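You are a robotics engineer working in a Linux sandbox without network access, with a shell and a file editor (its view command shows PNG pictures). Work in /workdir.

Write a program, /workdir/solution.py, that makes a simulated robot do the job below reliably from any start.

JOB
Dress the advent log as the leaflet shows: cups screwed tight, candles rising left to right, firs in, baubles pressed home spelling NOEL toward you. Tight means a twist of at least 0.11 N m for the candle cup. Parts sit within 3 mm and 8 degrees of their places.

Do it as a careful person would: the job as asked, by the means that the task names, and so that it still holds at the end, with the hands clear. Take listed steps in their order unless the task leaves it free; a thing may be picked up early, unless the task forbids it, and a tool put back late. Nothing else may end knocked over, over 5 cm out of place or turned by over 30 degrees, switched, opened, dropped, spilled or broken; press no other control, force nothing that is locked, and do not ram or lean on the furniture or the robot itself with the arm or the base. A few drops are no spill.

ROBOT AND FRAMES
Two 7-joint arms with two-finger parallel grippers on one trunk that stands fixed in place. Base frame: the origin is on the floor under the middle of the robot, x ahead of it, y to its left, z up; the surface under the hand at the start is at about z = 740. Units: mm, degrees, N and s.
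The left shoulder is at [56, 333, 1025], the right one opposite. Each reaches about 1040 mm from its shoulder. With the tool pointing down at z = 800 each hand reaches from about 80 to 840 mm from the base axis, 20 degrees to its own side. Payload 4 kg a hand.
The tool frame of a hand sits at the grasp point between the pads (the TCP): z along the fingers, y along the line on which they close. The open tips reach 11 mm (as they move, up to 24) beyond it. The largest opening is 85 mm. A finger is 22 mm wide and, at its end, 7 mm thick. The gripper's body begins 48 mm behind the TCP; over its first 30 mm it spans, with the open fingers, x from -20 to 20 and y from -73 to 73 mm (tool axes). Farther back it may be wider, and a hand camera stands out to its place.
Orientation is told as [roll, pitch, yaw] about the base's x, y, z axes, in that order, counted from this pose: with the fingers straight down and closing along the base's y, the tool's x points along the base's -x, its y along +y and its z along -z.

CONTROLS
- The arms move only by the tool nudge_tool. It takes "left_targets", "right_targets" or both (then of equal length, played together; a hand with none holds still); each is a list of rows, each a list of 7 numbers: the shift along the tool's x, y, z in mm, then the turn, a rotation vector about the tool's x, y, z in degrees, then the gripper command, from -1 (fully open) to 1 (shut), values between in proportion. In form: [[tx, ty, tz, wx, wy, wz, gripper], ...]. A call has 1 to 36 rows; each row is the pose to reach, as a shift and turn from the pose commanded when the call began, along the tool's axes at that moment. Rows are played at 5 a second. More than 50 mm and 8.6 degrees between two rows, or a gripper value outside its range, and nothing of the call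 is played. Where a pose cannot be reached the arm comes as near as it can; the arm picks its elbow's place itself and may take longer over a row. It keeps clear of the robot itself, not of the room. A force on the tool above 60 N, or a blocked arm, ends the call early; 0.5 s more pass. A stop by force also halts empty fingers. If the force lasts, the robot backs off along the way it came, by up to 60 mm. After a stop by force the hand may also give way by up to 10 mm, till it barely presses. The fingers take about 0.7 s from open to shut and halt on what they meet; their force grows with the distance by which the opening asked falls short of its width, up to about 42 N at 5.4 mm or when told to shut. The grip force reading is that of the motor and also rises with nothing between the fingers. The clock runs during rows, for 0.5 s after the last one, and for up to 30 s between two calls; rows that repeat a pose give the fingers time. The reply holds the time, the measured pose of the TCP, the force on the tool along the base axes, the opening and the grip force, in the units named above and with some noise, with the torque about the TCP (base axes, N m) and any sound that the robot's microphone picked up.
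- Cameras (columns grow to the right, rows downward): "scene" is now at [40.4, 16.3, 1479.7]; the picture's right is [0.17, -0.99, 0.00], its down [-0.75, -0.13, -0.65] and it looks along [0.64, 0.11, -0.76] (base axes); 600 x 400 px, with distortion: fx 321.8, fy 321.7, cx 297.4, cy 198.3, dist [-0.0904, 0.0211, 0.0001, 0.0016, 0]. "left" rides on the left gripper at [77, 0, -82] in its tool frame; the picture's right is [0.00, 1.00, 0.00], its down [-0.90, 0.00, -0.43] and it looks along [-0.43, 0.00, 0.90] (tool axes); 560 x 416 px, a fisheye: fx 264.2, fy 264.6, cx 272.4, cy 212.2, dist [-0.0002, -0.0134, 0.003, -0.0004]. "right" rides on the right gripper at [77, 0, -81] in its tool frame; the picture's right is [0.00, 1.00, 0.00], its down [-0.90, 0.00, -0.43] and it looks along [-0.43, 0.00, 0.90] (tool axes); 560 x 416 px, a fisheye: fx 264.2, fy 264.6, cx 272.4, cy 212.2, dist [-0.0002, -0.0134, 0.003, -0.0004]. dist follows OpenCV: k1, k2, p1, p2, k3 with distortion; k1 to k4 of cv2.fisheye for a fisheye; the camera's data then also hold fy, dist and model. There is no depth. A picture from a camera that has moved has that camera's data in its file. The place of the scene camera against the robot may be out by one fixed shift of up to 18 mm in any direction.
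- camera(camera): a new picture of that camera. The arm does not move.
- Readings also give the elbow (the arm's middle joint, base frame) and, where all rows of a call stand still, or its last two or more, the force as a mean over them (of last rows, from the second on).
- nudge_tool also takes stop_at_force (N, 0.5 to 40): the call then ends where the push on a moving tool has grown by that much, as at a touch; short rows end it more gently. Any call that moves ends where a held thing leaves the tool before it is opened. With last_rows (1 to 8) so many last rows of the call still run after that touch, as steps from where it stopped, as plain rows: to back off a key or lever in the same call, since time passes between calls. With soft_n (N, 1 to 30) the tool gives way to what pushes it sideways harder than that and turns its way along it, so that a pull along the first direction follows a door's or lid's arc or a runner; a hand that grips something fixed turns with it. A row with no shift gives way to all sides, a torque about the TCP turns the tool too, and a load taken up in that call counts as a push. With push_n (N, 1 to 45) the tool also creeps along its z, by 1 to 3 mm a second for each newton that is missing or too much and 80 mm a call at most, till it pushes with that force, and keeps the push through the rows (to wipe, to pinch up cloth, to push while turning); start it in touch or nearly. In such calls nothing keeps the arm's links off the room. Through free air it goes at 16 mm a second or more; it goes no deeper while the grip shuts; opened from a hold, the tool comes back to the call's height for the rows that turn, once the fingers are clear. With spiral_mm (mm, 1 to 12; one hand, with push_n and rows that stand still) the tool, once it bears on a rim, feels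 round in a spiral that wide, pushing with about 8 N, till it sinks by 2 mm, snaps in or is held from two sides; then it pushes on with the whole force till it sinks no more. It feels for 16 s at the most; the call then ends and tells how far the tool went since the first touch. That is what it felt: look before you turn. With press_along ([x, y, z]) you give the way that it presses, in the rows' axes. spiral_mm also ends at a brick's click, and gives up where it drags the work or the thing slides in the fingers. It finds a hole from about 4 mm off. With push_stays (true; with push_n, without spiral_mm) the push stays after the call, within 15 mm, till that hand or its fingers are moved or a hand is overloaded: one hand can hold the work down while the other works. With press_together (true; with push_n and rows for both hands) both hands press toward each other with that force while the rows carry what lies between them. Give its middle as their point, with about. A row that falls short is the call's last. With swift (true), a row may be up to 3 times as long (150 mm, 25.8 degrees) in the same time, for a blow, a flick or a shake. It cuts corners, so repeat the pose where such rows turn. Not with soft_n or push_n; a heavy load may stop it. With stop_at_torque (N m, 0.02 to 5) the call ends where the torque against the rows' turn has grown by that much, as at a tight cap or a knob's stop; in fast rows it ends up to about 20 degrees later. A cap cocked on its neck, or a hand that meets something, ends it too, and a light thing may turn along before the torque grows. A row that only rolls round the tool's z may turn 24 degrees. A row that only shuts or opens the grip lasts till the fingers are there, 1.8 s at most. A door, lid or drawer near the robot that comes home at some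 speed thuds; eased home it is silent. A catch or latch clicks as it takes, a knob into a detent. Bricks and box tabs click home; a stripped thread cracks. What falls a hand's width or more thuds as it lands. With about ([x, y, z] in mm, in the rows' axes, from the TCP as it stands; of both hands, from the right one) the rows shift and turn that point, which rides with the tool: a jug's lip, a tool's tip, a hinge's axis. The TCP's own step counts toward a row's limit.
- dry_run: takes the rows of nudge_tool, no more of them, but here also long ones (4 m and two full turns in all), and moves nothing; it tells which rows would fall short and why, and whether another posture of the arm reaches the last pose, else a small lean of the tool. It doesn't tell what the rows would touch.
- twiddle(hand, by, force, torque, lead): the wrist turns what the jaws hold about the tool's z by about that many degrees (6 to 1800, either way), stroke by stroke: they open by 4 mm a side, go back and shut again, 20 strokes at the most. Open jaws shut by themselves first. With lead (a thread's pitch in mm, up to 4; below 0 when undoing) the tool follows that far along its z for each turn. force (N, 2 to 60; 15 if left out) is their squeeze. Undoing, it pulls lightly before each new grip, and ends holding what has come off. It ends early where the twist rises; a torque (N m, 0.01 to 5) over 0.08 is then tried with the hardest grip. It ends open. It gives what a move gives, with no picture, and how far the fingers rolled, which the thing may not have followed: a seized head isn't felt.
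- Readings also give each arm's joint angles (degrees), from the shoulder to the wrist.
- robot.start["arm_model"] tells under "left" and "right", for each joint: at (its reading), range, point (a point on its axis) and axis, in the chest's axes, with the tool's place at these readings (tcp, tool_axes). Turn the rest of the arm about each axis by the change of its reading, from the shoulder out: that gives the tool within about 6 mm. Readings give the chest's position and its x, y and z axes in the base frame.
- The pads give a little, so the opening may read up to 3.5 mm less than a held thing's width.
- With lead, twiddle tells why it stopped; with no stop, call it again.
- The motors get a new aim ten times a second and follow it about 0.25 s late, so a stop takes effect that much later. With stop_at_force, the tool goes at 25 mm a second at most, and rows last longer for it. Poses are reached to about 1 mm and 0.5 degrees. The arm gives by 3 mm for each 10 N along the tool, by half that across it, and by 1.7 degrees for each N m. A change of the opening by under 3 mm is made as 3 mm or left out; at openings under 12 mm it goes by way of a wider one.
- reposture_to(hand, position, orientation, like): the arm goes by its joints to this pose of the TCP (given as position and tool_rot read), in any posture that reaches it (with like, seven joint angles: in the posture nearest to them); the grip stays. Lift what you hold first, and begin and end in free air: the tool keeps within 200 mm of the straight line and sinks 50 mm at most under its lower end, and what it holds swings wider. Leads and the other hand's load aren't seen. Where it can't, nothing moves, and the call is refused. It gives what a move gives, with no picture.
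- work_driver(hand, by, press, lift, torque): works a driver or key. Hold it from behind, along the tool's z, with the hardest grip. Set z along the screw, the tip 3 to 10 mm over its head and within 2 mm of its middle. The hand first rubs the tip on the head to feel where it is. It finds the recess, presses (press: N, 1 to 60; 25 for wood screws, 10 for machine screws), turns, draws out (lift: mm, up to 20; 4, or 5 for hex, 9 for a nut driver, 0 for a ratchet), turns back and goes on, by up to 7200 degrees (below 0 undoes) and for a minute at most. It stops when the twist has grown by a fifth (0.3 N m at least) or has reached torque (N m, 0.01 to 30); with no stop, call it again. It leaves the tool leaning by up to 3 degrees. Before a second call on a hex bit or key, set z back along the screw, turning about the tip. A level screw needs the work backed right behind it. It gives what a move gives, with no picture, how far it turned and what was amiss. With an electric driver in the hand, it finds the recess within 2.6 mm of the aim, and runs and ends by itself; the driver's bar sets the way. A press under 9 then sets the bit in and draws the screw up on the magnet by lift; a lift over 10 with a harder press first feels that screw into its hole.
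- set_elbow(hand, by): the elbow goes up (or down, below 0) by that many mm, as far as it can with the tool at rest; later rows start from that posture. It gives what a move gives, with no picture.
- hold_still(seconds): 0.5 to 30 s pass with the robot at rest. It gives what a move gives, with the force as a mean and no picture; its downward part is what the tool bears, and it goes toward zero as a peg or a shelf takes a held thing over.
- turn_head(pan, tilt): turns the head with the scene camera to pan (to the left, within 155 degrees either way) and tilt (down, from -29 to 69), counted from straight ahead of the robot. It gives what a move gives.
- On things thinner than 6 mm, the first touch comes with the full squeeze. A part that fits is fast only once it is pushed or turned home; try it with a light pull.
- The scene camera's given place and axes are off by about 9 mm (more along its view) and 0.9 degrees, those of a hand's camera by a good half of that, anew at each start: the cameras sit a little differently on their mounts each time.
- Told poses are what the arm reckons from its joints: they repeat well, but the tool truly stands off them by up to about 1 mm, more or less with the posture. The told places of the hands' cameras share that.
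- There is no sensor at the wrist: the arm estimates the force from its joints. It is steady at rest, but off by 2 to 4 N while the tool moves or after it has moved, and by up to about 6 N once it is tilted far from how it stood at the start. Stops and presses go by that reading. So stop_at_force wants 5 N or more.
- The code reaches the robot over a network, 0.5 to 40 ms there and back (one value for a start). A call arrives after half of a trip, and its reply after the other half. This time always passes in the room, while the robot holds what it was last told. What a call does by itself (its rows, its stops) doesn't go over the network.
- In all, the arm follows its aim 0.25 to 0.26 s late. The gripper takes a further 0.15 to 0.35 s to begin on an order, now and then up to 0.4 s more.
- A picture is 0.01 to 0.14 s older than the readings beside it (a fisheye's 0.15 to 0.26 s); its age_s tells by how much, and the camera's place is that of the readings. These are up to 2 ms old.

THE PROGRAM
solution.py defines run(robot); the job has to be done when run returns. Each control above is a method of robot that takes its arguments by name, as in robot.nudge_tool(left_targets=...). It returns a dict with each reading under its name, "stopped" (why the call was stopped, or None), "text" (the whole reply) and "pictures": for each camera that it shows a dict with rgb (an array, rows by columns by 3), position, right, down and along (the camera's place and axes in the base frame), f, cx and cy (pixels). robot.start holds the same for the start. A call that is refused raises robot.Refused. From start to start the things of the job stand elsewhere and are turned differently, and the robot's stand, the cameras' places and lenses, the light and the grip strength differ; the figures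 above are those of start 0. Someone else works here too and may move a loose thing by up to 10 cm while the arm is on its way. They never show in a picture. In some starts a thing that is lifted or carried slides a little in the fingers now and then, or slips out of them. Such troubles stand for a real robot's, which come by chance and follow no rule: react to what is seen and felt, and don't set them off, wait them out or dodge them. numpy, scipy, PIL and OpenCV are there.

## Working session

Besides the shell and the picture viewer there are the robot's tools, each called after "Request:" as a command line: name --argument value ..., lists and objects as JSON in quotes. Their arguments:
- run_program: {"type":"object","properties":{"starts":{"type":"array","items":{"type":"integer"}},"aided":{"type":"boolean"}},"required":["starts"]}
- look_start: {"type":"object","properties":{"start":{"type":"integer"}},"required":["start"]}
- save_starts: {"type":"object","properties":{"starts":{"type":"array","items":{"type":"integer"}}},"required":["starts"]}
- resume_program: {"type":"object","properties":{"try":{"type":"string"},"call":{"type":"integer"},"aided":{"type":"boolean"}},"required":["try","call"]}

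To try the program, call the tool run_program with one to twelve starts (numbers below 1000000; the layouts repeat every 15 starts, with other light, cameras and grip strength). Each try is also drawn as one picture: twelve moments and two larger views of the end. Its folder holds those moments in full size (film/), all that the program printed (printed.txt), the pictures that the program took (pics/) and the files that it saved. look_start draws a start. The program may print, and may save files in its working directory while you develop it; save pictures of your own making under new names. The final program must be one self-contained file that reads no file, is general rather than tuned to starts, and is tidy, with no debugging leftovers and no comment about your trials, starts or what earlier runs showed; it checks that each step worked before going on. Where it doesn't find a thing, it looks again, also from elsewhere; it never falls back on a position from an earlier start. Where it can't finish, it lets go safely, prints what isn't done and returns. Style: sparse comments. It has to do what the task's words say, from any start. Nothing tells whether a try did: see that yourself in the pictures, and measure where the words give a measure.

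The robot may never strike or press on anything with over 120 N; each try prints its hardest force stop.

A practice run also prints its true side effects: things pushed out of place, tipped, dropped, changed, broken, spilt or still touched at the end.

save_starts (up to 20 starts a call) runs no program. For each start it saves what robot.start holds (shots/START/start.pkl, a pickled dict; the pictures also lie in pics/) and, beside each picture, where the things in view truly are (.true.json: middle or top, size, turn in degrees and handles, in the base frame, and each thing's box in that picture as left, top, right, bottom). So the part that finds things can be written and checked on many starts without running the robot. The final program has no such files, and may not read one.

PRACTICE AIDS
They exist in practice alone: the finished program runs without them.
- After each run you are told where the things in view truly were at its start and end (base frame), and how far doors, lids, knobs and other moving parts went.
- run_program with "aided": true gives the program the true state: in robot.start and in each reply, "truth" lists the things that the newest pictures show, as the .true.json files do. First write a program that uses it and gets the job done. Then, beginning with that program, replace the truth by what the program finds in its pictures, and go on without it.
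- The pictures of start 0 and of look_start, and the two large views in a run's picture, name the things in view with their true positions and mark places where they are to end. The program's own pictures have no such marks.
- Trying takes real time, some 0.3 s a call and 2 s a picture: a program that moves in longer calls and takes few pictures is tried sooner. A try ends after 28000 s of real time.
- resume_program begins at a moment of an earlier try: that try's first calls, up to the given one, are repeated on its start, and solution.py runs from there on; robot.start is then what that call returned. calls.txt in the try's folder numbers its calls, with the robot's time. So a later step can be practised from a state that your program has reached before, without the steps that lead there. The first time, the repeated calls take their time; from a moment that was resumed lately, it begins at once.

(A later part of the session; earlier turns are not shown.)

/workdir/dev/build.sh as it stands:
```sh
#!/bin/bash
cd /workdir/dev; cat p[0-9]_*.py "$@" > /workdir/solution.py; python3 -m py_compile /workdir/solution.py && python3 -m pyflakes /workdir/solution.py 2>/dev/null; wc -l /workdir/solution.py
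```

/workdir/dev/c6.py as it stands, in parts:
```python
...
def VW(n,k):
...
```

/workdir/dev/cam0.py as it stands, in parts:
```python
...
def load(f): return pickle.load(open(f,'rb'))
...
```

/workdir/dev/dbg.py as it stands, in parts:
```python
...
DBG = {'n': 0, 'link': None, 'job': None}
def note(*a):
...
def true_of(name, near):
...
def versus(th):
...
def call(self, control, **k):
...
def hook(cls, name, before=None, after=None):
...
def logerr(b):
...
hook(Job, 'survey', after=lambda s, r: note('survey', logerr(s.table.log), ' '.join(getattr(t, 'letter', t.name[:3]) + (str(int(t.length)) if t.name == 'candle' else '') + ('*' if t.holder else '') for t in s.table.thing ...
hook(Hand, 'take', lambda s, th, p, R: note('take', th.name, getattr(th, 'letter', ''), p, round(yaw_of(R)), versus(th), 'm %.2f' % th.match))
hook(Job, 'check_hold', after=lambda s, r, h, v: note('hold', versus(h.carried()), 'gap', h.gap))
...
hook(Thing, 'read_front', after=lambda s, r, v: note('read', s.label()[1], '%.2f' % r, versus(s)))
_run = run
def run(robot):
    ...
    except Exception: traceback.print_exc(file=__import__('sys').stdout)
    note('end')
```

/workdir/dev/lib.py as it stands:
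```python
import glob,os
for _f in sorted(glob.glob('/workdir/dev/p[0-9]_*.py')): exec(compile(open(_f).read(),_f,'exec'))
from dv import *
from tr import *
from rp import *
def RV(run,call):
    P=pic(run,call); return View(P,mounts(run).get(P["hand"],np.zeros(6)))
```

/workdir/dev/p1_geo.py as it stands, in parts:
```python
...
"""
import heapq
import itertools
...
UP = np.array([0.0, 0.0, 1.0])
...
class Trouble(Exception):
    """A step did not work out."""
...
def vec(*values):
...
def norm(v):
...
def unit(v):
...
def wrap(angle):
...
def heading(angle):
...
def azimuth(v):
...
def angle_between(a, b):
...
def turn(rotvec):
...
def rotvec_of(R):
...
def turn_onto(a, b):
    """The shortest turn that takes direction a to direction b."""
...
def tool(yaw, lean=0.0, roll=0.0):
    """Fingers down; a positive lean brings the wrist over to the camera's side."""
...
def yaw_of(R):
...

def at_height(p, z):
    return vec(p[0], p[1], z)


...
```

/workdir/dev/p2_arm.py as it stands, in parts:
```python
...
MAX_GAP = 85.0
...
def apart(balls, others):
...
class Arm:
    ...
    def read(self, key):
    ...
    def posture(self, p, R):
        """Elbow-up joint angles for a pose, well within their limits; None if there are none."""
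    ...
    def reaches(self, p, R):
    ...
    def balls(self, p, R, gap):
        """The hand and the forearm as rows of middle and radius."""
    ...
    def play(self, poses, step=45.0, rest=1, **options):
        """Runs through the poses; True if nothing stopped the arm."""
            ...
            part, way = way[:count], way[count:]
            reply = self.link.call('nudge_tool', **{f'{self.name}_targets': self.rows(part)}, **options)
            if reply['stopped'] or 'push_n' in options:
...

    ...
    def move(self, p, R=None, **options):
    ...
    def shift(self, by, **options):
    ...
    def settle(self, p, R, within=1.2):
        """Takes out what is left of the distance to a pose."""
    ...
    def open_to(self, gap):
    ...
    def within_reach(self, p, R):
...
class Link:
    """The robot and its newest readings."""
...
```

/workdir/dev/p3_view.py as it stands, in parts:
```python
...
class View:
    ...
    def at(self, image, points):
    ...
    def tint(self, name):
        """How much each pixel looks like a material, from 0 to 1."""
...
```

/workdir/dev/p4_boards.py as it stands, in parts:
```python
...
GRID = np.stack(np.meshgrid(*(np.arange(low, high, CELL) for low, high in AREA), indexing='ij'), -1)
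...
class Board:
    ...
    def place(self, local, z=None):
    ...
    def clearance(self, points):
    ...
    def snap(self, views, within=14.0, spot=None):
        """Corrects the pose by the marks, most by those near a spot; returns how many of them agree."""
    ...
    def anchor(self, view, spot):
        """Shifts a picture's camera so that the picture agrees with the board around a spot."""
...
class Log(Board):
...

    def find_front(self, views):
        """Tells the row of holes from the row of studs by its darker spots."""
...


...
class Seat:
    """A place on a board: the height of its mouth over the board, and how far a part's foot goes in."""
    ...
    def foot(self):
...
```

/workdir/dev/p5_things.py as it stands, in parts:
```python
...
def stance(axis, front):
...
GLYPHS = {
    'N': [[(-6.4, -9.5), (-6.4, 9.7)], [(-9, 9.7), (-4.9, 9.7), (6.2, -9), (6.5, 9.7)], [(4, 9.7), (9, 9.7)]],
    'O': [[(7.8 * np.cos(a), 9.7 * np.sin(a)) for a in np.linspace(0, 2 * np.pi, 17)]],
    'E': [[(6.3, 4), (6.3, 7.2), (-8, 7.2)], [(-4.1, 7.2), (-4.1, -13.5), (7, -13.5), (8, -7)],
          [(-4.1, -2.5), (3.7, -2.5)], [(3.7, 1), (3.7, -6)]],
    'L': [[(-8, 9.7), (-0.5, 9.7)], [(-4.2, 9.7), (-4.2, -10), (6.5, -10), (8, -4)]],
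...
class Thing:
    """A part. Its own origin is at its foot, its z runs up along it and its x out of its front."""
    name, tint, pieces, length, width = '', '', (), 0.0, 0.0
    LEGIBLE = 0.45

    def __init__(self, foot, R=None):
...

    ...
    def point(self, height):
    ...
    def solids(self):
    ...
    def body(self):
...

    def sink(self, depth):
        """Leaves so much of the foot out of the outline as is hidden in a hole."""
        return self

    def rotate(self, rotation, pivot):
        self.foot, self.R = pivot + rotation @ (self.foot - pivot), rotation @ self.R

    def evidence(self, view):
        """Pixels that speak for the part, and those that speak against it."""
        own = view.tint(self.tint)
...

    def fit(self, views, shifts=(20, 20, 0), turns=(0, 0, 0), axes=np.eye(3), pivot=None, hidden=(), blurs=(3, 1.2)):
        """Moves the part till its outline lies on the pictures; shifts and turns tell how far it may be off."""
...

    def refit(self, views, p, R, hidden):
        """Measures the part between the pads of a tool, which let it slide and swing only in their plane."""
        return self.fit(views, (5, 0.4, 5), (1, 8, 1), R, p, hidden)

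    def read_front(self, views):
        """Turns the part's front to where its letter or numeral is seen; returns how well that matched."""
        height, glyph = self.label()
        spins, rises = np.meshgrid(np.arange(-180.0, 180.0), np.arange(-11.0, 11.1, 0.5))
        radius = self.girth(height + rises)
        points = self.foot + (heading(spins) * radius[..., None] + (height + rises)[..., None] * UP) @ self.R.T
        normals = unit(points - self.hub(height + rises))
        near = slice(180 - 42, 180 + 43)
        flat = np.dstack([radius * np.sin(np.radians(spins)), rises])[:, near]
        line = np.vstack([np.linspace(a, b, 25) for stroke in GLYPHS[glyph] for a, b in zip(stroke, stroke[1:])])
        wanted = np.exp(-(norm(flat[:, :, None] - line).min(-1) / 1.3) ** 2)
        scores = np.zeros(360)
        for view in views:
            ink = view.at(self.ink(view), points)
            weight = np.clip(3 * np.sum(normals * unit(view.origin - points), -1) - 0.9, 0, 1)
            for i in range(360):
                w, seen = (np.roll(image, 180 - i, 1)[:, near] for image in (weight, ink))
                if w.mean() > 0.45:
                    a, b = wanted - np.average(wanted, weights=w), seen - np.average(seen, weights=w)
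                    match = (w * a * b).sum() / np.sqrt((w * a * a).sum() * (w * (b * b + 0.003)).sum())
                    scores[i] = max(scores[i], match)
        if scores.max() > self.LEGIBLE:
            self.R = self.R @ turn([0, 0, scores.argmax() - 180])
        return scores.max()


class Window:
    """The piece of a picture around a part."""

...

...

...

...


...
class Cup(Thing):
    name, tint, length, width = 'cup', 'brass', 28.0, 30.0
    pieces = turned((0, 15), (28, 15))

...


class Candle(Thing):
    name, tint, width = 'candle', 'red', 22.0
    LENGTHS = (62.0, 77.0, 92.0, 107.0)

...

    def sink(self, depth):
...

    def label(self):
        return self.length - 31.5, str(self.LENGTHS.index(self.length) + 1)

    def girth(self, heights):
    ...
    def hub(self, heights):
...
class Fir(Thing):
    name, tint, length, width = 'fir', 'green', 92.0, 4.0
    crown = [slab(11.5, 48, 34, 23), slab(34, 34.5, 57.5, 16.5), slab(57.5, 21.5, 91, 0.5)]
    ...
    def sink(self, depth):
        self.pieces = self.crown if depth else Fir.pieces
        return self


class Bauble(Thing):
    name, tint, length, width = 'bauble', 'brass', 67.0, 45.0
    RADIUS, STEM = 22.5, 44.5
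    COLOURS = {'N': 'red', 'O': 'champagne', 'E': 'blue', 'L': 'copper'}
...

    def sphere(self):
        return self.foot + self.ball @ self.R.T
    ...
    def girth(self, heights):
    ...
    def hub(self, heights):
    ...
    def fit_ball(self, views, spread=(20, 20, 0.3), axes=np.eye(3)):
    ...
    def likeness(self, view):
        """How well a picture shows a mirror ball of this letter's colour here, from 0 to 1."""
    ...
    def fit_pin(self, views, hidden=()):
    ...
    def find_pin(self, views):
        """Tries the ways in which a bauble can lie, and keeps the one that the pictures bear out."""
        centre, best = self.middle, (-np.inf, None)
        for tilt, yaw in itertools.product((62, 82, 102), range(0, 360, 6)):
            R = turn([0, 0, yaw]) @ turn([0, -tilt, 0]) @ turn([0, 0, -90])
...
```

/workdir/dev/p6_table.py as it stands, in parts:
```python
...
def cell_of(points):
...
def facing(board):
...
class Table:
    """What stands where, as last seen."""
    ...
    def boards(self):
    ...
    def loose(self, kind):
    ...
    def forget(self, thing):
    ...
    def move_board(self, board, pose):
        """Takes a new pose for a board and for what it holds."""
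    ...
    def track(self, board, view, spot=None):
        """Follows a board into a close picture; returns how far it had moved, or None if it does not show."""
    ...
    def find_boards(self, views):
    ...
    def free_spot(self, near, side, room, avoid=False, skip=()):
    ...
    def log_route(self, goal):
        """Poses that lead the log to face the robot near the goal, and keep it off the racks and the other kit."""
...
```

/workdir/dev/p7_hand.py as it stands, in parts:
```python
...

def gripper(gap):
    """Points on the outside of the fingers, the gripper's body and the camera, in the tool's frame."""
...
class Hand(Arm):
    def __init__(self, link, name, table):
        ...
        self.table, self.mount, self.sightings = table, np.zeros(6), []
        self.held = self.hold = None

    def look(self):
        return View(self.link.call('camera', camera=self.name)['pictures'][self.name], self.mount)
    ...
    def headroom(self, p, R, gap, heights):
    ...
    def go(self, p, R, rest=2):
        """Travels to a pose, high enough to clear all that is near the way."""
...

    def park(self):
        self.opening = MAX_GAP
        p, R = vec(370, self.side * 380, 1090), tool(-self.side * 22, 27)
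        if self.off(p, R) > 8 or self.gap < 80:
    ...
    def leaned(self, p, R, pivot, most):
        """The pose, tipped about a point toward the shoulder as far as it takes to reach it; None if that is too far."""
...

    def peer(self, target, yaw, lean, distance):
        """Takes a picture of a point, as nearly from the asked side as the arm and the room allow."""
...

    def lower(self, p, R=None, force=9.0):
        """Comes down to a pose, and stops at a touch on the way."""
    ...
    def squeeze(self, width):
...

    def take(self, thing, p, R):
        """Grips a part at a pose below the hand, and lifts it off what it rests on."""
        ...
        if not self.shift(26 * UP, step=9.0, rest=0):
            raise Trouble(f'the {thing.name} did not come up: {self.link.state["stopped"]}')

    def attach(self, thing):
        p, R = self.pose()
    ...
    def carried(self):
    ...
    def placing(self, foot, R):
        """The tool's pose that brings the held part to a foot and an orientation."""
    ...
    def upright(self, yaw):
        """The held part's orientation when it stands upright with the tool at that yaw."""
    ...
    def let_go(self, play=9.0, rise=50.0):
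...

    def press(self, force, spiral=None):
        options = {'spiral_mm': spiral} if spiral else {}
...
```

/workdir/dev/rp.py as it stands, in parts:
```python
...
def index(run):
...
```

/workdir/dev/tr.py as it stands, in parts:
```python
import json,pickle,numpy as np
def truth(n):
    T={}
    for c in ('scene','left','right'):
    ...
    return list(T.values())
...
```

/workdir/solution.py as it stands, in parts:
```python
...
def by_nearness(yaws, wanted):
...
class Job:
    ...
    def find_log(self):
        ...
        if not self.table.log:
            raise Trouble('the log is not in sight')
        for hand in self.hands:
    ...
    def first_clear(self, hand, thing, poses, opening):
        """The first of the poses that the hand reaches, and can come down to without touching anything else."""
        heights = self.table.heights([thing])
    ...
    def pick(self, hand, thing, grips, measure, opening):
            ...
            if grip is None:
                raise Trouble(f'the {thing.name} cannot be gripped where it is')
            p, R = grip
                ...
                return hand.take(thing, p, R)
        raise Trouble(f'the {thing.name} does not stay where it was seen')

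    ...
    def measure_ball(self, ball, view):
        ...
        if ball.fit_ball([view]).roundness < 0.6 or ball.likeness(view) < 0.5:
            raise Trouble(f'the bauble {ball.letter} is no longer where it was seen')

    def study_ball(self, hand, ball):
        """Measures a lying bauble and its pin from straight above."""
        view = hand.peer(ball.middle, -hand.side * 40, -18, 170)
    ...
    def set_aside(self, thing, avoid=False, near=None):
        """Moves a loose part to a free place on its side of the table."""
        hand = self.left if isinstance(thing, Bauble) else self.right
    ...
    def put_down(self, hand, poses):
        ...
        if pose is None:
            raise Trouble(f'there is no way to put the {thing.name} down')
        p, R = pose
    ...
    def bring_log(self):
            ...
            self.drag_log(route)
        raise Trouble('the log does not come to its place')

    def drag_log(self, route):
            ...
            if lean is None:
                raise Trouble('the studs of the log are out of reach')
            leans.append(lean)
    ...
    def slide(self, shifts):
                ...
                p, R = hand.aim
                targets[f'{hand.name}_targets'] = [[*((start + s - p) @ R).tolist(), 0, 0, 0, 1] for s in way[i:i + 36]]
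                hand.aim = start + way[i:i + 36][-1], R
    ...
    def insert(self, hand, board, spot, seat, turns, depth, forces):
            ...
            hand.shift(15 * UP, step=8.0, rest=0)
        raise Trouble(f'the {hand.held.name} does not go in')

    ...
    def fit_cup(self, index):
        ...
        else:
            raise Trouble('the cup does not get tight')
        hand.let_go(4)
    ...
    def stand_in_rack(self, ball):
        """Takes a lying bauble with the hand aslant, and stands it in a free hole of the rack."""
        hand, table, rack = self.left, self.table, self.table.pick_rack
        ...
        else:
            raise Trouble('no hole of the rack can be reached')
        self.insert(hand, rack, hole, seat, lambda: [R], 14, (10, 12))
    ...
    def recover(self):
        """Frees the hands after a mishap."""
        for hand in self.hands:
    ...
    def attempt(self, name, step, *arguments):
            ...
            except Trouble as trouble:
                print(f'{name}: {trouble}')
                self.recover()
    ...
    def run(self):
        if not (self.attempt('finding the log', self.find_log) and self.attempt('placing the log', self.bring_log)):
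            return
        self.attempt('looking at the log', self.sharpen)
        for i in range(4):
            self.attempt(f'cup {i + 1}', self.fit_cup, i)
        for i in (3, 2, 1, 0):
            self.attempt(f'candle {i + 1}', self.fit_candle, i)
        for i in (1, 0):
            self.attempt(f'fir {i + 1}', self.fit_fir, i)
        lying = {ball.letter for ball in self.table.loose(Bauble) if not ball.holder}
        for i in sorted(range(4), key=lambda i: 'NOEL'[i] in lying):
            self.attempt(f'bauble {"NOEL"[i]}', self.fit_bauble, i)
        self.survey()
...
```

View /workdir/v/a.png

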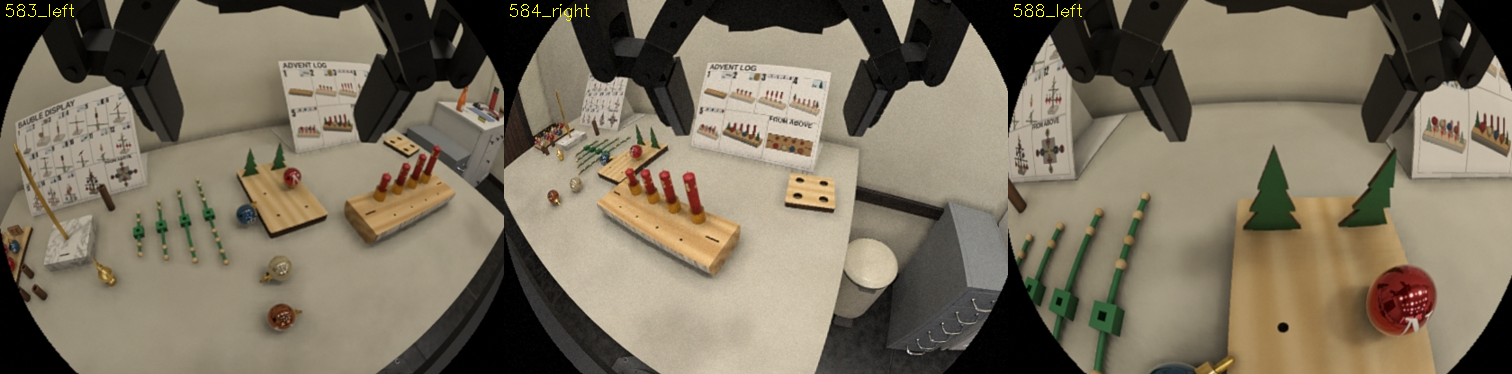

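```bash
cd /workdir/dev; python3 - <<'E'
def sub(f,a,b,n=1):
    s=open(f).read(); assert s.count(a)>=1,(f,a); open(f,'w').write(s.replace(a,b,n))
def between(f,a,b,new):
    s=open(f).read(); i=s.index(a); j=s.index(b,i) if b else len(s); open(f,'w').write(s[:i]+new+s[j:])
f='p5_things.py'
between(f,'    def read_front(self','class Window','''    def read_front(self, views):
        """Turns the part's front to where its letter or numeral is seen; returns how well that matched."""
        height, glyph = self.label()
        spins, rises = np.meshgrid(np.arange(-180.0, 180.0), np.arange(-13.0, 13.1, 0.5))
        radius = self.girth(height + rises)
        points = self.foot + (heading(spins) * radius[..., None] + (height + rises)[..., None] * UP) @ self.R.T
        normals = unit(points - self.hub(height + rises))
        near = slice(180 - 42, 180 + 43)
        flat = np.dstack([radius * np.sin(np.radians(spins)), rises])[:, near]
        line = np.vstack([np.linspace(a, b, 25) for stroke in GLYPHS[glyph] for a, b in zip(stroke, stroke[1:])])
        wanted = np.array([np.exp(-(norm(flat[:, :, None] - line - (0, rise)).min(-1) / 1.3) ** 2).ravel()
                           for rise in np.arange(-3, 3.1, 0.75)])
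        scores = np.zeros(360)
        for view in views:
            ink = view.at(self.ink(view), points)
            weight = np.clip(3 * np.sum(normals * unit(view.origin - points), -1) - 0.9, 0, 1)
            for i in range(360):
                w, seen = (np.roll(image, 180 - i, 1)[:, near].ravel() for image in (weight, ink))
                if w.mean() > 0.45:
                    a, b = wanted - (wanted @ w)[:, None] / w.sum(), seen - seen @ w / w.sum()
                    scores[i] = max(scores[i], *(a @ (w * b) / np.sqrt(a ** 2 @ w * ((b * b + 0.003) @ w))))
        if scores.max() > self.LEGIBLE:
            self.R = self.R @ turn([0, 0, scores.argmax() - 180])
        return scores.max()


''')
sub(f,'''    def rotate(self, rotation, pivot):''','''    def copy(self):
        return copy.copy(self)

    def rotate(self, rotation, pivot):''')
sub('p1_geo.py','import heapq','import copy\nimport heapq')
sub(f,'''    def refit(self, views, p, R, hidden):
        """Measures''','''    def find_again(self, views, hidden):
        """Measures the part where it rests; False if it is not there."""
        return self.fit(views, (12, 12, 0), hidden=hidden).match > 0.8 and self.cover > 0.4

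    def refit(self, views, p, R, hidden):
        """Measures''')
sub(f,'''    def refit(self, views, p, R, hidden):
        return self.fit_ball''','''    def find_again(self, views, hidden):
        if self.fit_ball(views).roundness < 0.6 or self.likeness(views[0]) < 0.5:
            return False
        if not self.holder:
            self.fit_pin(views, hidden)
            if abs(self.tilt - self.LYING) < 7:
                self.rotate(turn(unit(np.cross(UP, self.axis)) * (self.LYING - self.tilt)), self.middle)
        return True

    def refit(self, views, p, R, hidden):
        return self.fit_ball''')
sub(f,"    RADIUS, STEM = 22.5, 44.5","    RADIUS, STEM, LYING = 22.5, 44.5, 62.0")
sub(f,"itertools.product((62, 82, 102), range(0, 360, 6))","itertools.product((self.LYING, 82, 102), range(0, 360, 6))")
sub(f,'''    def sphere(self):''','''    def sink(self, depth):
        self.pieces = Bauble.pieces[1:] if depth else Bauble.pieces
        return self

    def grips(self):
        poses = [tool(azimuth(self.front) + 180 + aside, lean) for lean in (22, 16) for aside in (0, 8, -8, 16, -16)]
        return [(self.middle - 7 * R[:, 2], R) for R in poses]

    def sphere(self):''')
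sub(f,'''        self.pieces = self.crown if depth else Fir.pieces
        return self
''','''        self.pieces = self.crown if depth else Fir.pieces
        return self

    def grips(self):
        return [(self.point(72), tool(azimuth(self.front) + side)) for side in (90, -90)]
''')
sub(f,'''    def label(self):
        return self.length - 31.5''','''    def grips(self):
        return [(self.point(self.length - 15), tool(azimuth(self.front) + 180 + aside, lean))
                for lean in (22, 28, 15) for aside in (0, 10, -10, 20, -20)]

    def label(self):
        return self.length - 31.5''')
sub(f,'''    def evidence(self, view):
        own = np.maximum(view.tint('brass')''','''    def grips(self):
        return [(self.point(27.5), tool(yaw)) for yaw in by_nearness(-30)]

    def evidence(self, view):
        own = np.maximum(view.tint('brass')''')
sub('p1_geo.py','''def at_height(''','''def by_nearness(wanted):
    """Angles all round, the nearest to the wanted one first."""
    return [wanted + step for step in sorted(range(-170, 181, 10), key=abs)]


def at_height(''')
sub(f,"name, tint, pieces, length, width = '', '', (), 0.0, 0.0","name, tint, pieces, length, width, opening = '', '', (), 0.0, 0.0, 0.0")
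sub(f,"name, tint, length, width = 'cup', 'brass', 28.0, 30.0","name, tint, length, width, opening = 'cup', 'brass', 28.0, 30.0, 46.0")
sub(f,"name, tint, width = 'candle', 'red', 22.0","name, tint, width, opening = 'candle', 'red', 22.0, 40.0")
sub(f,"name, tint, length, width = 'fir', 'green', 92.0, 4.0","name, tint, length, width, opening = 'fir', 'green', 92.0, 4.0, 24.0")
sub(f,"name, tint, length, width = 'bauble', 'brass', 67.0, 45.0","name, tint, length, width, opening = 'bauble', 'brass', 67.0, 45.0, 58.0")

f='p7_hand.py'
between(f,'    def peer(self','    def lower(','''    def gaze(self, target, yaw, lean, distance):
        """The pose from which the camera has a point in the middle of its picture, as far as the arm allows."""
        R = tool(yaw, lean)
        return self.leaned(target - R @ (vec(-0.38, 0, 0.925) * distance + CAMERA), R, target, 36)

    def peer(self, target, yaw, lean, distance):
        """Takes a picture of a point, as nearly from the asked side as the arm and the room allow."""
        heights = ndimage.maximum_filter(self.table.heights(), 7)
        self.opening = MAX_GAP
        for farther, aside in itertools.product((0, 35, 70, 120), (0, -15, 15, -35, 35)):
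            pose = self.gaze(target, yaw + aside, lean, distance + farther)
            if pose and self.headroom(*pose, MAX_GAP, heights) > 15:
                self.go(*pose)
                return self.look()
        raise Trouble(f'the {self.name} hand cannot look at {np.round(target)}')

    def watch(self, other):
        """Goes to where the camera sees the other hand's part from the side; False if there is no such place."""
        thing, (p, R) = other.carried(), other.pose()
        target, heights = thing.point(10), self.table.heights()
        working = np.vstack([other.balls(p - drop * UP, R, other.gap + 10) for drop in (-30, 0, 30)])
        grown, best = ndimage.maximum_filter(heights, 7), (np.inf, None)
        for distance, yaw in itertools.product((250, 280, 310, 350), range(-100, 101, 10)):
            pose = self.gaze(target, yaw, 32, distance)
            if pose and self.headroom(*pose, MAX_GAP, grown) > 15 and apart(self.balls(*pose, MAX_GAP), working) > 12:
                sight = np.linspace(pose[0] + pose[1] @ CAMERA, target, 30)[:-3]
                blocked = (sight[:, 2] < grown[cell_of(sight)]).any()
                blocked |= apart(np.column_stack([sight, np.zeros(len(sight))]), working[:len(working) // 3]) < 5
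                aside = angle_between(at_height(target - sight[0], 0), R[:, 1])
                cost = distance + 200 * blocked + 2 * abs(min(aside, 180 - aside) - thing.best_seen)
                best = min(best, (cost, pose), key=lambda pair: pair[0])
        if best[1] is not None:
            self.opening = MAX_GAP
            self.go(*best[1])
        return best[1] is not None

    def calibrate(self, angles):
        log = self.table.log
        middle = log.place((0, 0))
        ahead = azimuth(middle - self.shoulder)
        views = [self.peer(middle, ahead + self.side * aside, lean, distance) for aside, lean, distance in angles]
        log.find_front(views)
        sightings = self.sightings + [(Log(*log.pose), views)]
        self.mount, self.sightings = calibrate(sightings), sightings
        self.table.move_board(log, sightings[-1][0].pose)

''')
sub(f,'def gripper(gap):','CAMERA = vec(77, 0, -82)\n\n\ndef gripper(gap):')
sub(f,'''    def attach(self, thing):''','''    def check_grip(self):
        if not self.held.width - 4 < self.gap < self.held.width + 2.5 or self.gap < 1.5:
            raise Trouble(f'the {self.held.name} has left the fingers')

    def attach(self, thing):''')
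between(f,'    def press(self',None,'''    def press(self, force):
        """Pushes straight down; True if something was heard to snap."""
        self.play([self.aim], rest=5, push_n=force, press_along=(-UP @ self.aim[1]).tolist())
        return 'snap' in self.link.state['text']
''')
between(f,'    def take(self','    def check_grip','''    def grasp(self, thing, p, R):
        """Grips a part at a pose below the hand; the pads draw it to their middle and square it."""
        self.lower(p, R)
        self.settle(p, R, 0.8)
        self.squeeze(thing.width)
        p, R = self.pose()
        pads = R[:, 1]
        if isinstance(thing, Fir):
            thing.rotate(turn_onto(thing.front * np.sign(thing.front @ pads), pads), p)
        elif not isinstance(thing, Bauble):
            thing.rotate(turn_onto(thing.axis, thing.axis - (thing.axis @ pads) * pads), p)
        grasped = thing.middle if isinstance(thing, Bauble) else thing.point((p - thing.foot) @ thing.axis)
        thing.foot = thing.foot - ((grasped - p) @ pads) * pads
        self.table.forget(thing)
        thing.holder = None
        self.attach(thing.sink(0))

''')
sub('p5_things.py',"    LEGIBLE = 0.45\n","    best_seen = 35.0\n    LEGIBLE = 0.45\n")
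sub('p5_things.py',"'cup', 'brass', 28.0, 30.0, 46.0\n","'cup', 'brass', 28.0, 30.0, 46.0\n    best_seen = 45.0\n")
sub('p5_things.py',"'fir', 'green', 92.0, 4.0, 24.0\n","'fir', 'green', 92.0, 4.0, 24.0\n    best_seen = 0.0\n")
E
cat > p8_job.py <<'E'


# ---------------------------------------------------------------- the job

POKES = [np.zeros(3)] + [r * heading(a) for r, step in ((1.3, 60), (2.6, 30)) for a in range(0, 360, step)]


class Job:
    ATTEMPTS = 5

    def __init__(self, robot):
        self.link, self.table = Link(robot), Table()
        self.left, self.right = self.hands = [Hand(self.link, name, self.table) for name in ('left', 'right')]
        self.views = []

    def other(self, hand):
        return self.left if hand is self.right else self.right

    # ---- looking

    def overview(self):
        for hand in self.hands:
            hand.park()
        self.views = [hand.look() for hand in self.hands]
        return self.views

    def survey(self):
        self.table.read(self.overview())

    def find_log(self):
        self.table.find_boards(self.overview())
        if not self.table.log:
            raise Trouble('the log is not in sight')
        for hand in self.hands:
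            hand.calibrate([(20, 15, 290), (55, 10, 230), (90, 15, 210), (35, 30, 220)])
            hand.park()

    def sharpen(self):
        for hand in self.hands:
            hand.calibrate([(-25, 0, 150), (45, 5, 260), (125, 0, 160)])
            hand.park()

    def follow(self, hand, board, spot):
        """Looks for a board from where the hand is; returns how far it had moved."""
        view, before = hand.look(), board.place(spot)
        if self.table.track(board, view, spot) is None:
            self.table.find_boards([view, self.other(hand).look()])
            self.table.track(board, view, spot)
        return norm(board.place(spot) - before)

    def measure(self, thing, views):
        if not thing.find_again(views, self.table.solids([thing])):
            raise Trouble(f'the {thing.name} is no longer where it was seen')

    def study_ball(self, hand, ball):
        """Measures a lying bauble and its pin from straight above."""
        view = hand.peer(ball.middle, -hand.side * 40, -18, 170)
        self.measure(ball, [view])
        ball.find_pin([view] + self.views)
        return view

    # ---- gripping

    def first_clear(self, hand, thing, poses, opening):
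        """The first of the poses that the hand reaches, and can come down to without touching anything else."""
        heights = self.table.heights([thing])
        for margin in (5, 3, 1):
            grown = ndimage.maximum_filter(heights, margin)
            for p, R in poses:
                if hand.headroom(p, R, opening, grown) > 1.5 and hand.reaches(p, R) and hand.reaches(p + 30 * UP, R):
                    return p, R
        return None

    def grip(self, hand, thing, grips, measure):
        """Hovers over a part, measures it again from there, and grips it by the first good one of its grips."""
        for _ in range(3):
            grip = self.first_clear(hand, thing, grips(), thing.opening)
            if grip is None:
                raise Trouble(f'the {thing.name} cannot be gripped where it is')
            p, R = grip
            hand.opening = thing.opening
            hand.go(hand.within_reach(p + 62 * UP, R), R)
            measure(hand.look())
            alike = [(q, S) for q, S in grips() if norm(rotvec_of(R.T @ S)) < 9]
            again = self.first_clear(hand, thing, alike, thing.opening)
            if again and norm(again[0] - p) < 12:
                p, R = again
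                hand.move(hand.within_reach(p + 36 * UP, R), R, rest=0)
                return hand.grasp(thing, p, R)
        raise Trouble(f'the {thing.name} does not stay where it was seen')

    def pick(self, hand, thing, grips, measure):
        self.grip(hand, thing, grips, measure)
        if not hand.shift(26 * UP, step=9.0, rest=0):
            raise Trouble(f'the {thing.name} did not come up: {self.link.state["stopped"]}')

    def top_grips(self, hand, ball):
        across_pin = azimuth(ball.axis)
        yaws = sorted(by_nearness(0), key=lambda y: abs(wrap(2 * y)) + abs(wrap(y + across_pin + hand.side * 60)) / 6)
        poses = [(ball.middle + 7 * UP, tool(across_pin + y)) for y in yaws if abs(wrap(2 * y)) <= 100]
        return [pose for pose in (hand.leaned(*pose, ball.middle, 16) for pose in poses) if pose]

    def set_aside(self, thing, avoid=False):
        """Moves a loose part to a free place on its side of the table."""
        hand = self.left if isinstance(thing, Bauble) else self.right
        if not hand.reaches(thing.middle + 40 * UP, tool(-hand.side * 60)):
            hand = self.other(hand)
        if isinstance(thing, Bauble):
            above = self.study_ball(hand, thing)
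            self.pick(hand, thing, lambda: self.top_grips(hand, thing), lambda v: self.measure(thing, [v, above]))
        else:
            self.pick(hand, thing, thing.grips, lambda view: self.measure(thing, [view]))
        self.put_down(hand, avoid)

    def put_down(self, hand, avoid=False):
        """Sets the held part on a free place of the table: a bauble lying, anything else upright."""
        thing = hand.carried()
        spot = self.table.free_spot(vec(425, hand.side * 335), hand.side, 65, avoid)
        if isinstance(thing, Bauble):
            pads = hand.pose()[1][:, 1]
            hinge = unit(np.cross(UP, thing.axis)) if thing.tilt > 30 else pads
            laid = turn(hinge * np.clip(Bauble.LYING - thing.tilt, -25, 65)) @ thing.R
            turns = [turn([0, 0, yaw - azimuth(-laid[:, 2])]) @ laid for yaw in by_nearness(-90)]
            poses = [hand.placing(spot + Bauble.RADIUS * UP - Bauble.STEM * R[:, 2], R) for R in turns]
        else:
            poses = [hand.placing(spot, hand.upright(yaw)) for yaw in by_nearness(yaw_of(hand.aim[1]))]
        pose = self.first_clear(hand, thing, [(p + 1.5 * UP, R) for p, R in poses], hand.gap + 12)
        if pose is None:
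            raise Trouble(f'there is no way to put the {thing.name} down')
        p, R = pose
        hand.go(p + 14 * UP, R, rest=0)
        hand.check_grip()
        hand.move(p - 5 * UP, step=2.0, stop_at_force=6, rest=0)
        self.table.things.append(hand.carried())
        hand.let_go(12)

    # ---- the log

    def bring_log(self):
        table = self.table
        for _ in range(8):
            self.survey()
            between = np.mean([board.pose[1] for board in table.boards[1:]] or [0])
            route = table.log_route(vec(490, np.clip(between, -40, 60)))
            if norm(route[-1, :2] - table.log.pose[:2]) < 30 and abs(wrap(table.log.yaw + 90)) < 3:
                return
            swept = np.min([Log(*pose).clearance(GRID) for pose in route], 0)
            swept = np.minimum(swept, Log(*route[-1]).clearance(GRID) - 14)
            for thing in [t for t in table.things if not t.holder and swept[cell_of(t.body())].min() < 16]:
                self.set_aside(thing, swept < 12)
                for hand in self.hands:
                    hand.park()
            self.drag_log(route)
        raise Trouble('the log does not come to its place')

    def plan_drag(self, route):
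        """A pinch of an outer stud for each hand, and how many poses of the route the two can follow."""
        def ways(hand, stud):
            found = []
            for yaw, lean in itertools.product(range(0, 360, 20), (8, -8, 20, -20)):
                poses, roll = [], None
                for pose in route:
                    poses.append(Log(*pose).pinch(stud, yaw, lean))
                    q = hand.posture(*poses[-1])
                    if q is None or (roll is not None and abs(q[6] - roll) > 70):
                        poses.pop()
                        break
                    roll = q[6]
                found.append(((stud, yaw, lean), [hand.balls(*pose, 24) for pose in poses]))
            return sorted(found, key=lambda way: -len(way[1]))[:30]

        best = (0, None, 0)
        for studs in itertools.permutations((Log.studs[0], Log.studs[3])):
            for (left, a), (right, b) in itertools.product(*map(ways, self.hands, studs)):
                room = np.minimum.accumulate([apart(*pair) for pair in zip(a, b)] + [-1.0])
                count = int(np.argmax(room < 4))
                score = count + min(room[count - 1], 40) / 50 - (abs(left[2]) + abs(right[2])) / 30
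                best = max(best, (score, (left, right), count), key=lambda entry: entry[0])
        if best[2] < min(len(route), 4):
            raise Trouble('the studs of the log are out of reach')
        return best[1:]

    def drag_log(self, route):
        """Slides the log by its outer studs, as far along the route as the arms go."""
        log = self.table.log
        pinches, count = self.plan_drag(route)
        for hand, pinch in zip(self.hands, pinches):
            p, R = log.pinch(*pinch)
            hand.opening = 26
            hand.go(hand.within_reach(p + 60 * UP, R), R)
            if self.follow(hand, log, pinch[0]) > 12:
                return self.release_log()
            p, R = log.pinch(*pinch)
            hand.move(p + 16 * UP, R, rest=0)
            hand.lower(p)
            hand.settle(p, R, 0.8)
            hand.squeeze(5.5)
        route = route[:count] + log.pose - route[0]
        route = np.array([np.interp(np.arange(0, count - 0.9, 0.5), range(count), column) for column in route.T]).T
        for first in range(0, len(route), 30):
            spins = [(turn([0, 0, pose[2] - log.yaw]), at_height(pose, 0)) for pose in route[first:first + 30]]
            ways = [[(to + spin @ (hand.aim[0] - at_height(log.pose, 0)), spin @ hand.aim[1]) for spin, to in spins]
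                    for hand in self.hands]
            rows = {f'{hand.name}_targets': hand.rows(way) for hand, way in zip(self.hands, ways)}
            stopped = self.link.call('nudge_tool', **rows)['stopped']
            for hand, way in zip(self.hands, ways):
                hand.aim = hand.pose() if stopped else way[-1]
            reached = np.argmin([norm(p - self.left.aim[0]) for p, _ in ways[0]]) if stopped else len(spins) - 1
            self.table.move_board(log, route[first + reached])
            if stopped:
                break
        self.release_log()

    def release_log(self):
        for hand in self.hands:
            if hand.gap < 15:
                hand.open_to(24)
        for hand in self.hands:
            if hand.aim[0][2] < Log.top + 60:
                hand.move(hand.within_reach(hand.aim[0] + 45 * UP, hand.aim[1]), rest=0)

    # ---- putting parts into their seats

    def seated_pose(self, hand, seat, turns):
        heights = self.table.heights()
        for R in turns():
            pose = hand.placing(seat.foot, R)
            if hand.reaches(*pose) and hand.headroom(*pose, hand.gap + 8, heights) > 0:
                return pose
        raise Trouble(f'the {hand.held.name} cannot be brought to its place')

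    def both_views(self, hand, seat):
        """The hand's own picture and, if the other hand watches, that one's."""
        return [hand.look()] + [seat.board.anchor(h.look(), seat.spot) for h in self.hands if h.watching]

    def check_hold(self, hand, seat):
        """Measures with both cameras whether the held part has slid or turned in the fingers."""
        hand.check_grip()
        watcher = self.other(hand)
        watcher.watching = watcher.watching or watcher.watch(hand)
        views, thing = self.both_views(hand, seat), hand.carried()
        if len(views) > 1:
            seen = thing.copy().refit(views, *hand.pose(), self.table.solids())
            if seen.match > 0.7 and max(norm(seen.foot - thing.foot), norm(seen.middle - thing.middle)) > 1.5:
                thing.foot, thing.R = seen.foot, seen.R
        if seat.board is self.table.log and isinstance(thing, (Candle, Bauble)):
            thing.read_front(views[:1])
        hand.attach(thing)

    def offer(self, hand, seat, turns):
        """Carries the held part to just over its seat, and measures both."""
        for _ in range(3):
            p, R = self.seated_pose(hand, seat, turns)
            hand.go(hand.within_reach(p + (seat.depth + 32) * UP, R), R)
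            hand.check_grip()
            if self.follow(hand, seat.board, seat.spot) < 6:
                break
        p, R = self.seated_pose(hand, seat, turns)
        hand.lower(p + (seat.depth + 10) * UP, R)
        self.check_hold(hand, seat)

    def proud(self, hand, seat):
        return hand.carried().foot[2] - seat.foot[2]

    def feel_in(self, hand, seat, turns):
        """Lowers the part at the seat and, while it meets the rim, at points around it; True once it is in."""
        p, R = self.seated_pose(hand, seat, turns)
        for poke in POKES:
            start = p + poke + (seat.depth + 3.5) * UP
            hand.move(start, R, step=10.0)
            hand.settle(start, R, 0.6)
            hand.move(hand.aim[0] - (seat.depth + 4.5) * UP, step=2.0, stop_at_force=6, rest=0)
            if self.proud(hand, seat) > seat.depth / 2:
                hand.press(10)
            hand.check_grip()
            if self.proud(hand, seat) < seat.depth / 2:
                return True
            hand.shift(5 * UP, rest=0)
        return False

    def insert(self, hand, seat, turns, forces=()):
        for _ in range(3):
            self.offer(hand, seat, turns)
            if self.feel_in(hand, seat, turns):
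                break
        else:
            raise Trouble(f'the {hand.held.name} does not go in')
        for force in forces:
            if 'snap' in self.link.state['text'] or hand.press(force):
                break

    def leave(self, hand, seat):
        thing = hand.carried()
        thing.foot, thing.R, thing.holder = seat.foot, stance(UP, thing.front), seat.board.name
        hand.let_go()
        return thing.sink(seat.depth)

    # ---- the parts

    def nearest(self, things, hand, what):
        if not things:
            raise Trouble(f'{what} is not in sight')
        return min(things, key=lambda thing: norm(thing.middle - hand.shoulder))

    def fit_cup(self, index):
        hand, log = self.right, self.table.log
        seat = Seat(log, Log.studs[index], 11, 8)
        cup = self.nearest(self.table.loose(Cup), hand, 'a cup')
        self.pick(hand, cup, cup.grips, lambda view: self.measure(cup, [view]))
        self.insert(hand, seat, lambda: map(hand.upright, by_nearness(-30)))
        p, R = hand.carried().foot + 27.5 * UP, tool(yaw_of(hand.aim[1]))
        hand.held = None
        self.other(hand).park()
        if hand.off(p, R) > 1.5:
            hand.open_to(44)
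            hand.move(p, R)
        for _ in range(4):
            text = self.link.call('twiddle', hand=hand.name, by=1440, force=20, torque=0.2, lead=1.0)['text']
            hand.aim, hand.opening = hand.pose(), hand.gap
            if 'twist' in text:
                break
        else:
            raise Trouble('the cup does not get tight')
        hand.let_go(4)
        cup = Cup(log.place(seat.spot))
        cup.holder = log.name
        self.table.fitted['cup', index] = cup

    def fit_candle(self, index):
        hand, table, length = self.right, self.table, Candle.LENGTHS[index]
        seat = Seat(table.log, Log.studs[index], 28, 14)
        candle = self.nearest([c for c in table.loose(Candle) if c.length == length], hand, 'the candle')
        aside = hand.peer(candle.point(length - 30), azimuth(candle.front) + 140, 15, 190)
        self.pick(hand, candle, candle.grips, lambda view: self.measure(candle, [view, aside]))
        self.insert(hand, seat, lambda: [facing(table.log)], (8,))
        table.fitted['candle', index] = self.leave(hand, seat)

    def fit_fir(self, index):
        hand, table = self.left, self.table
        seat = Seat(table.log, Log.slots[index], 0, 12)
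        fir = self.nearest(table.loose(Fir), hand, 'a fir')
        ahead = hand.peer(fir.middle, azimuth(fir.front) + 180, 22, 180)
        table.track(table.pick_rack, ahead)
        self.measure(fir, [ahead])

        def grips():
            return [pose for pose in (hand.leaned(*grip, fir.point(60), 6) for grip in fir.grips()) if pose]

        def turns():
            both = [facing(table.log), turn([0, 0, 180]) @ facing(table.log)]
            return sorted(both, key=lambda R: abs(wrap(yaw_of(R @ hand.hold[1].T) - (90 if index else -90))))

        self.pick(hand, fir, grips, lambda view: None)
        self.insert(hand, seat, turns, (15, 25))
        table.fitted['fir', index] = self.leave(hand, seat)

    def stand_in_rack(self, ball):
        """Takes a lying bauble with the hand aslant, and stands it in a free hole of the rack."""
        hand, table, rack = self.left, self.table, self.table.pick_rack

        def grips():
            poses = [tool(azimuth(ball.axis) + aside, lean) for lean in (-30, -36) for aside in (0, 12, -12)]
            return [(ball.middle - 7 * R[:, 2], R) for R in poses]

        above = self.study_ball(hand, ball)
        if abs(ball.tilt - Bauble.LYING) > 10 or not self.first_clear(hand, ball, grips(), 64):
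            self.set_aside(ball)
            above = self.study_ball(hand, ball)
        self.pick(hand, ball, grips, lambda view: self.measure(ball, [view, above]))
        heights = ndimage.maximum_filter(table.heights(), 5)
        seats = [Seat(rack, hole, 0, 14) for hole in rack.holes]
        free = [seat for seat in seats if all(norm((t.foot - seat.foot)[:2]) > 30 for t in table.things)]
        for yaw, seat in itertools.product(by_nearness(90), free):
            pose = hand.placing(seat.foot, hand.upright(yaw))
            if hand.reaches(*pose) and hand.headroom(*pose, 56, heights) > 5:
                break
        else:
            raise Trouble('no hole of the rack can be reached')
        self.insert(hand, seat, lambda: map(hand.upright, by_nearness(yaw)))
        table.things.append(self.leave(hand, seat))
        self.right.park()

    def turn_to_front(self, hand, thing, yaw, within):
        """Twists a standing part where it is, till its letter or numeral is seen to face a way."""
        for _ in range(8):
            view = hand.peer(thing.point(thing.label()[0]), yaw + 180, 28, 150)
            self.measure(thing, [view])
            off = wrap(azimuth(thing.front) - yaw) if thing.read_front([view]) > thing.LEGIBLE else 95.0
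            if abs(off) < within:
                return
            top = thing.point(thing.length - 15)
            spins = [(top, tool(start)) for start in by_nearness(-hand.side * 90 + off / 2)
                     if all(self.first_clear(hand, thing, [(top, tool(start - share * off))], thing.opening)
                            for share in np.linspace(0, 1, 7))]
            holder = thing.holder
            self.grip(hand, thing, lambda: [(thing.point(thing.length - 15), R) for _, R in spins], lambda view: None)
            hand.move(hand.aim[0], turn([0, 0, -off]) @ hand.aim[1])
            thing.holder = hand.carried() and holder
            self.table.things.append(thing.sink(14))
            hand.let_go()
        raise Trouble(f'the front of the {thing.name} is not found')

    def fit_bauble(self, index):
        hand, table = self.left, self.table
        seat = Seat(table.log, Log.holes[index], 0, 14)
        ball = self.nearest([b for b in table.loose(Bauble) if b.letter == 'NOEL'[index]], hand, 'the bauble')
        if not ball.holder:
            self.stand_in_rack(ball)
        self.turn_to_front(hand, ball, 190, 25)

        def measure(view):
            self.measure(ball, [view])
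            ball.read_front([view])

        self.pick(hand, ball, ball.grips, measure)
        self.insert(hand, seat, lambda: [facing(table.log)], (20, 32, 45))
        table.fitted['bauble', index] = self.leave(hand, seat)

    # ---- the order of things

    def recover(self):
        """Frees the hands after a mishap."""
        for hand in self.hands:
            hand.aim = hand.pose()
            if hand.watching:
                hand.park()
        for hand in self.hands:
            if hand.held and hand.gap > 1.5:
                hand.shift(30 * UP, rest=0)
                self.put_down(hand)
            elif hand.aim[0][2] < 900:
                hand.let_go(12)
            hand.held = None

    def attempt(self, name, step, *arguments):
        for _ in range(self.ATTEMPTS):
            try:
                if arguments:
                    self.survey()
                step(*arguments)
                return True
            except Trouble as trouble:
                print(f'{name}: {trouble}')
                self.recover()
        return False

    def run(self):
        if not (self.attempt('finding the log', self.find_log) and self.attempt('placing the log', self.bring_log)):
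            return
        self.attempt('looking at the log', self.sharpen)
        for i in range(4):
            self.attempt(f'cup {i + 1}', self.fit_cup, i)
        for i in (3, 2, 1, 0):
            self.attempt(f'candle {i + 1}', self.fit_candle, i)
        for i in (1, 0):
            self.attempt(f'fir {i + 1}', self.fit_fir, i)
        lying = {ball.letter for ball in self.table.loose(Bauble) if not ball.holder}
        for i in sorted(range(4), key=lambda i: 'NOEL'[i] in lying):
            self.attempt(f'bauble {"NOEL"[i]}', self.fit_bauble, i)
        self.survey()


def run(robot):
    Job(robot).run()
E
python3 - <<'E'
def sub(f,a,b,n=1):
    s=open(f).read(); assert s.count(a)>=1,(f,a); open(f,'w').write(s.replace(a,b,n))
sub('p4_boards.py','''    def find_front(self''','''    def pinch(self, stud, yaw, lean):
        """The pose of a hand whose fingertips hold a stud."""
        R = tool(self.yaw + yaw, lean)
        return self.place(stud, self.top + 2 + 11 * np.sin(np.radians(abs(lean)))) - 24 * R[:, 2], R

    def find_front(self''')
sub('p7_hand.py',"        self.held = self.hold = None\n","        self.held = self.hold = None\n        self.watching = False\n")
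sub('p7_hand.py',"    def park(self):\n        self.opening = MAX_GAP\n","    def park(self):\n        self.opening, self.watching = MAX_GAP, False\n")
s=open('dbg.py').read()
i=s.index("hook(Hand, 'take'"); j=s.index("_run = run")
s=s[:i]+'''hook(Hand, 'grasp', lambda s, th, p, R: note('take', th.name, getattr(th, 'letter', ''), p, round(yaw_of(R)), versus(th), 'm %.2f' % th.match))
def keep(name, **k):
    pickle.dump(k, open('d_%s_%d.pkl' % (name, DBG['n']), 'wb'))
def lite(th):
    return dict(name=th.name, foot=th.foot.copy(), R=th.R.copy(), length=th.length, letter=getattr(th, 'letter', ''), holder=th.holder)
def before_refit(s, views, p, R, hidden):
    keep('refit', thing=lite(s), origins=[v.origin for v in views], axes=[v.axes for v in views], p=p, R=R, hidden=hidden, truth=true_of(s.name, s.point(s.length / 2)))
    DBG['was'] = s.foot.copy(); DBG['wasv'] = versus(s)
for K in (Thing, Bauble):
    hook(K, 'refit', before_refit, lambda s, r, v, *a: note('hold', DBG['wasv'], '-> foot', s.foot - DBG['was'], versus(s), 'm %.2f c %.2f d %d' % (s.match, s.cover, norm(v[1].origin - s.foot))))
hook(Hand, 'watch', after=lambda s, r, o: r or note('no watch'))
hook(Job, 'feel_in', lambda s, *a: DBG.update(n0=DBG['n']), lambda s, r, h, seat, t: note('in' if r else 'NOT IN', '%.1f' % s.proud(h, seat), (h.carried().foot - seat.foot)[:2], 'calls', DBG['n'] - DBG['n0'], logerr(seat.board)))
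hook(Job, 'leave', lambda s, h, seat: note('leave %.1f' % s.proud(h, seat), 'gap', h.gap))
hook(Job, 'plan_drag', after=lambda s, r, route: note('drag', r, len(route), route[r[1] - 1]))
hook(Job, 'release_log', lambda s: note('slid', [h.read('wrist_force') for h in s.hands], [h.gap for h in s.hands]))
hook(Thing, 'read_front', after=lambda s, r, v: note('read', s.label()[1], '%.2f' % r, versus(s)))
'''+s[j:]
s=s.replace("""    note('end')""","""    note('end')
    print('\\n'.join(['.'] * 40))""") if False else s
open('dbg.py','w').write(s)
E
./build.sh dbg.py; cat c10.py | head -40
```

```text
1889 /workdir/solution.py
from lib import *
from c6 import VW
import time,sys
np.set_printoptions(precision=0,suppress=True,linewidth=170)
def topview(tb,route=None,z=2):
    H=tb.heights(); im=np.dstack([np.clip(230-(H-740)*1.6,0,255)]*3); im[tb.clutter]=(200,120,120)
    im=cv2.resize(im.astype(np.uint8),None,fx=z,fy=z,interpolation=cv2.INTER_NEAREST)
    px=lambda P:np.round((np.asarray(P)[...,1::-1]-GRID[0,0,::-1])/CELL*z).astype(np.int32)
    for q in ([] if route is None else list(route[::3])+[route[-1]]):
        cv2.polylines(im,[px(Log(*q).place([(-180,-57),(180,-57),(180,57),(-180,57)]))],True,(0,0,255),1)
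    return im[::-1,::-1]
def report(tb,T):
    for th in tb.things:
        nm={'cup':'candle cup','candle':'advent candle','fir':'flat fir','bauble':'letter bauble'}[th.name]
        c=th.point(th.length/2); t=min(of(T,nm),key=lambda t:norm(c-t['centre']))
        print('  ',th.name,getattr(th,'letter',''),(th.length,t['size'][2]) if th.name=='candle' else '',(th.holder or '')[:1],c-t['centre'],end=';')
    print()
if __name__=='__main__':
  ims=[]
  for n in (16,19,20,28):
    T=D(n)['T']; vs=[VW(n,'sv_left'),VW(n,'sv_right')]; tb=Table(); t0=time.time(); tb.read(vs); t1=time.time()
    r=tb.log_route(vec(490,np.clip((tb.pick_rack.pose[1]+tb.candle_rack.pose[1])/2,-40,70)))
    print(n,[b.pose for b in tb.boards],round(t1-t0,1),round(time.time()-t1,1),len(r),r[-1]); report(tb,T); ims.append(topview(tb,r))
  sheet(ims,cols=2,scale=1.3)
```

```bash
cd /workdir/dev; cat > f3.py <<'E'
from lib import *
from c6 import VW
import time
np.set_printoptions(precision=0,suppress=True,linewidth=170)
class Rb: start=pickle.load(open('/workdir/shots/0/start.pkl','rb'))
for n in (16,19,20,28):
  for flip in (0,1):
    J=Job(Rb); tb=J.table; tb.read([VW(n,'sv_left'),VW(n,'sv_right')])
    tb.log.pose[2]=wrap((tb.log.yaw+180)%180-180+180*flip); tb.things=[t for t in tb.things if t.holder]
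    print(n,tb.log.pose)
    for k in range(6):
        r=tb.log_route(vec(490,np.clip((tb.pick_rack.pose[1]+tb.candle_rack.pose[1])/2,-40,60)))
        if norm(r[-1,:2]-tb.log.pose[:2])<30 and abs(wrap(tb.log.yaw+90))<3: break
        t0=time.time()
        try: pin,c=J.plan_drag(r)
        except Trouble as e: print('   ',e); break
        print('   ',pin,c,len(r),r[c-1],'%.0fs'%(time.time()-t0)); tb.log.pose=r[c-1].copy()
E
python3 f3.py
```

```text
16 [716. -79. -92.]
    (((-99.0, 30.0), 80, 8), ((99.0, 30.0), 0, -8)) 22 22 [488. -55. -90.] 1s
16 [716. -79.  88.]
    (((99.0, 30.0), 140, -20), ((-99.0, 30.0), 240, -20)) 28 31 [500. -55. -75.] 2s
    (((-99.0, 30.0), 0, 8), ((99.0, 30.0), 0, 8)) 5 5 [488. -55. -90.] 1s
19 [ 698.  -64. -103.]
    (((-99.0, 30.0), 80, 8), ((99.0, 30.0), 0, -8)) 21 21 [482. -76. -90.] 1s
19 [698. -64.  77.]
    (((99.0, 30.0), 160, -20), ((-99.0, 30.0), 280, -20)) 29 30 [482. -76. -88.] 2s
20 [700. -83. -75.]
    (((-99.0, 30.0), 0, 8), ((99.0, 30.0), 0, 8)) 22 22 [472. -71. -90.] 1s
20 [700. -83. 105.]
    (((99.0, 30.0), 300, -20), ((-99.0, 30.0), 40, -20)) 29 29 [472. -71. 270.] 2s
28 [672.  15. -90.]
    (((-99.0, 30.0), 0, 8), ((99.0, 30.0), 0, 8)) 18 18 [492.   3. -90.] 1s
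28 [672.  15.  90.]
    (((99.0, 30.0), 140, -8), ((-99.0, 30.0), 240, -20)) 29 32 [492.   3. -75.] 3s
    (((-99.0, 30.0), 0, 8), ((99.0, 30.0), 0, 8)) 5 5 [492.   3. -90.] 1s
```

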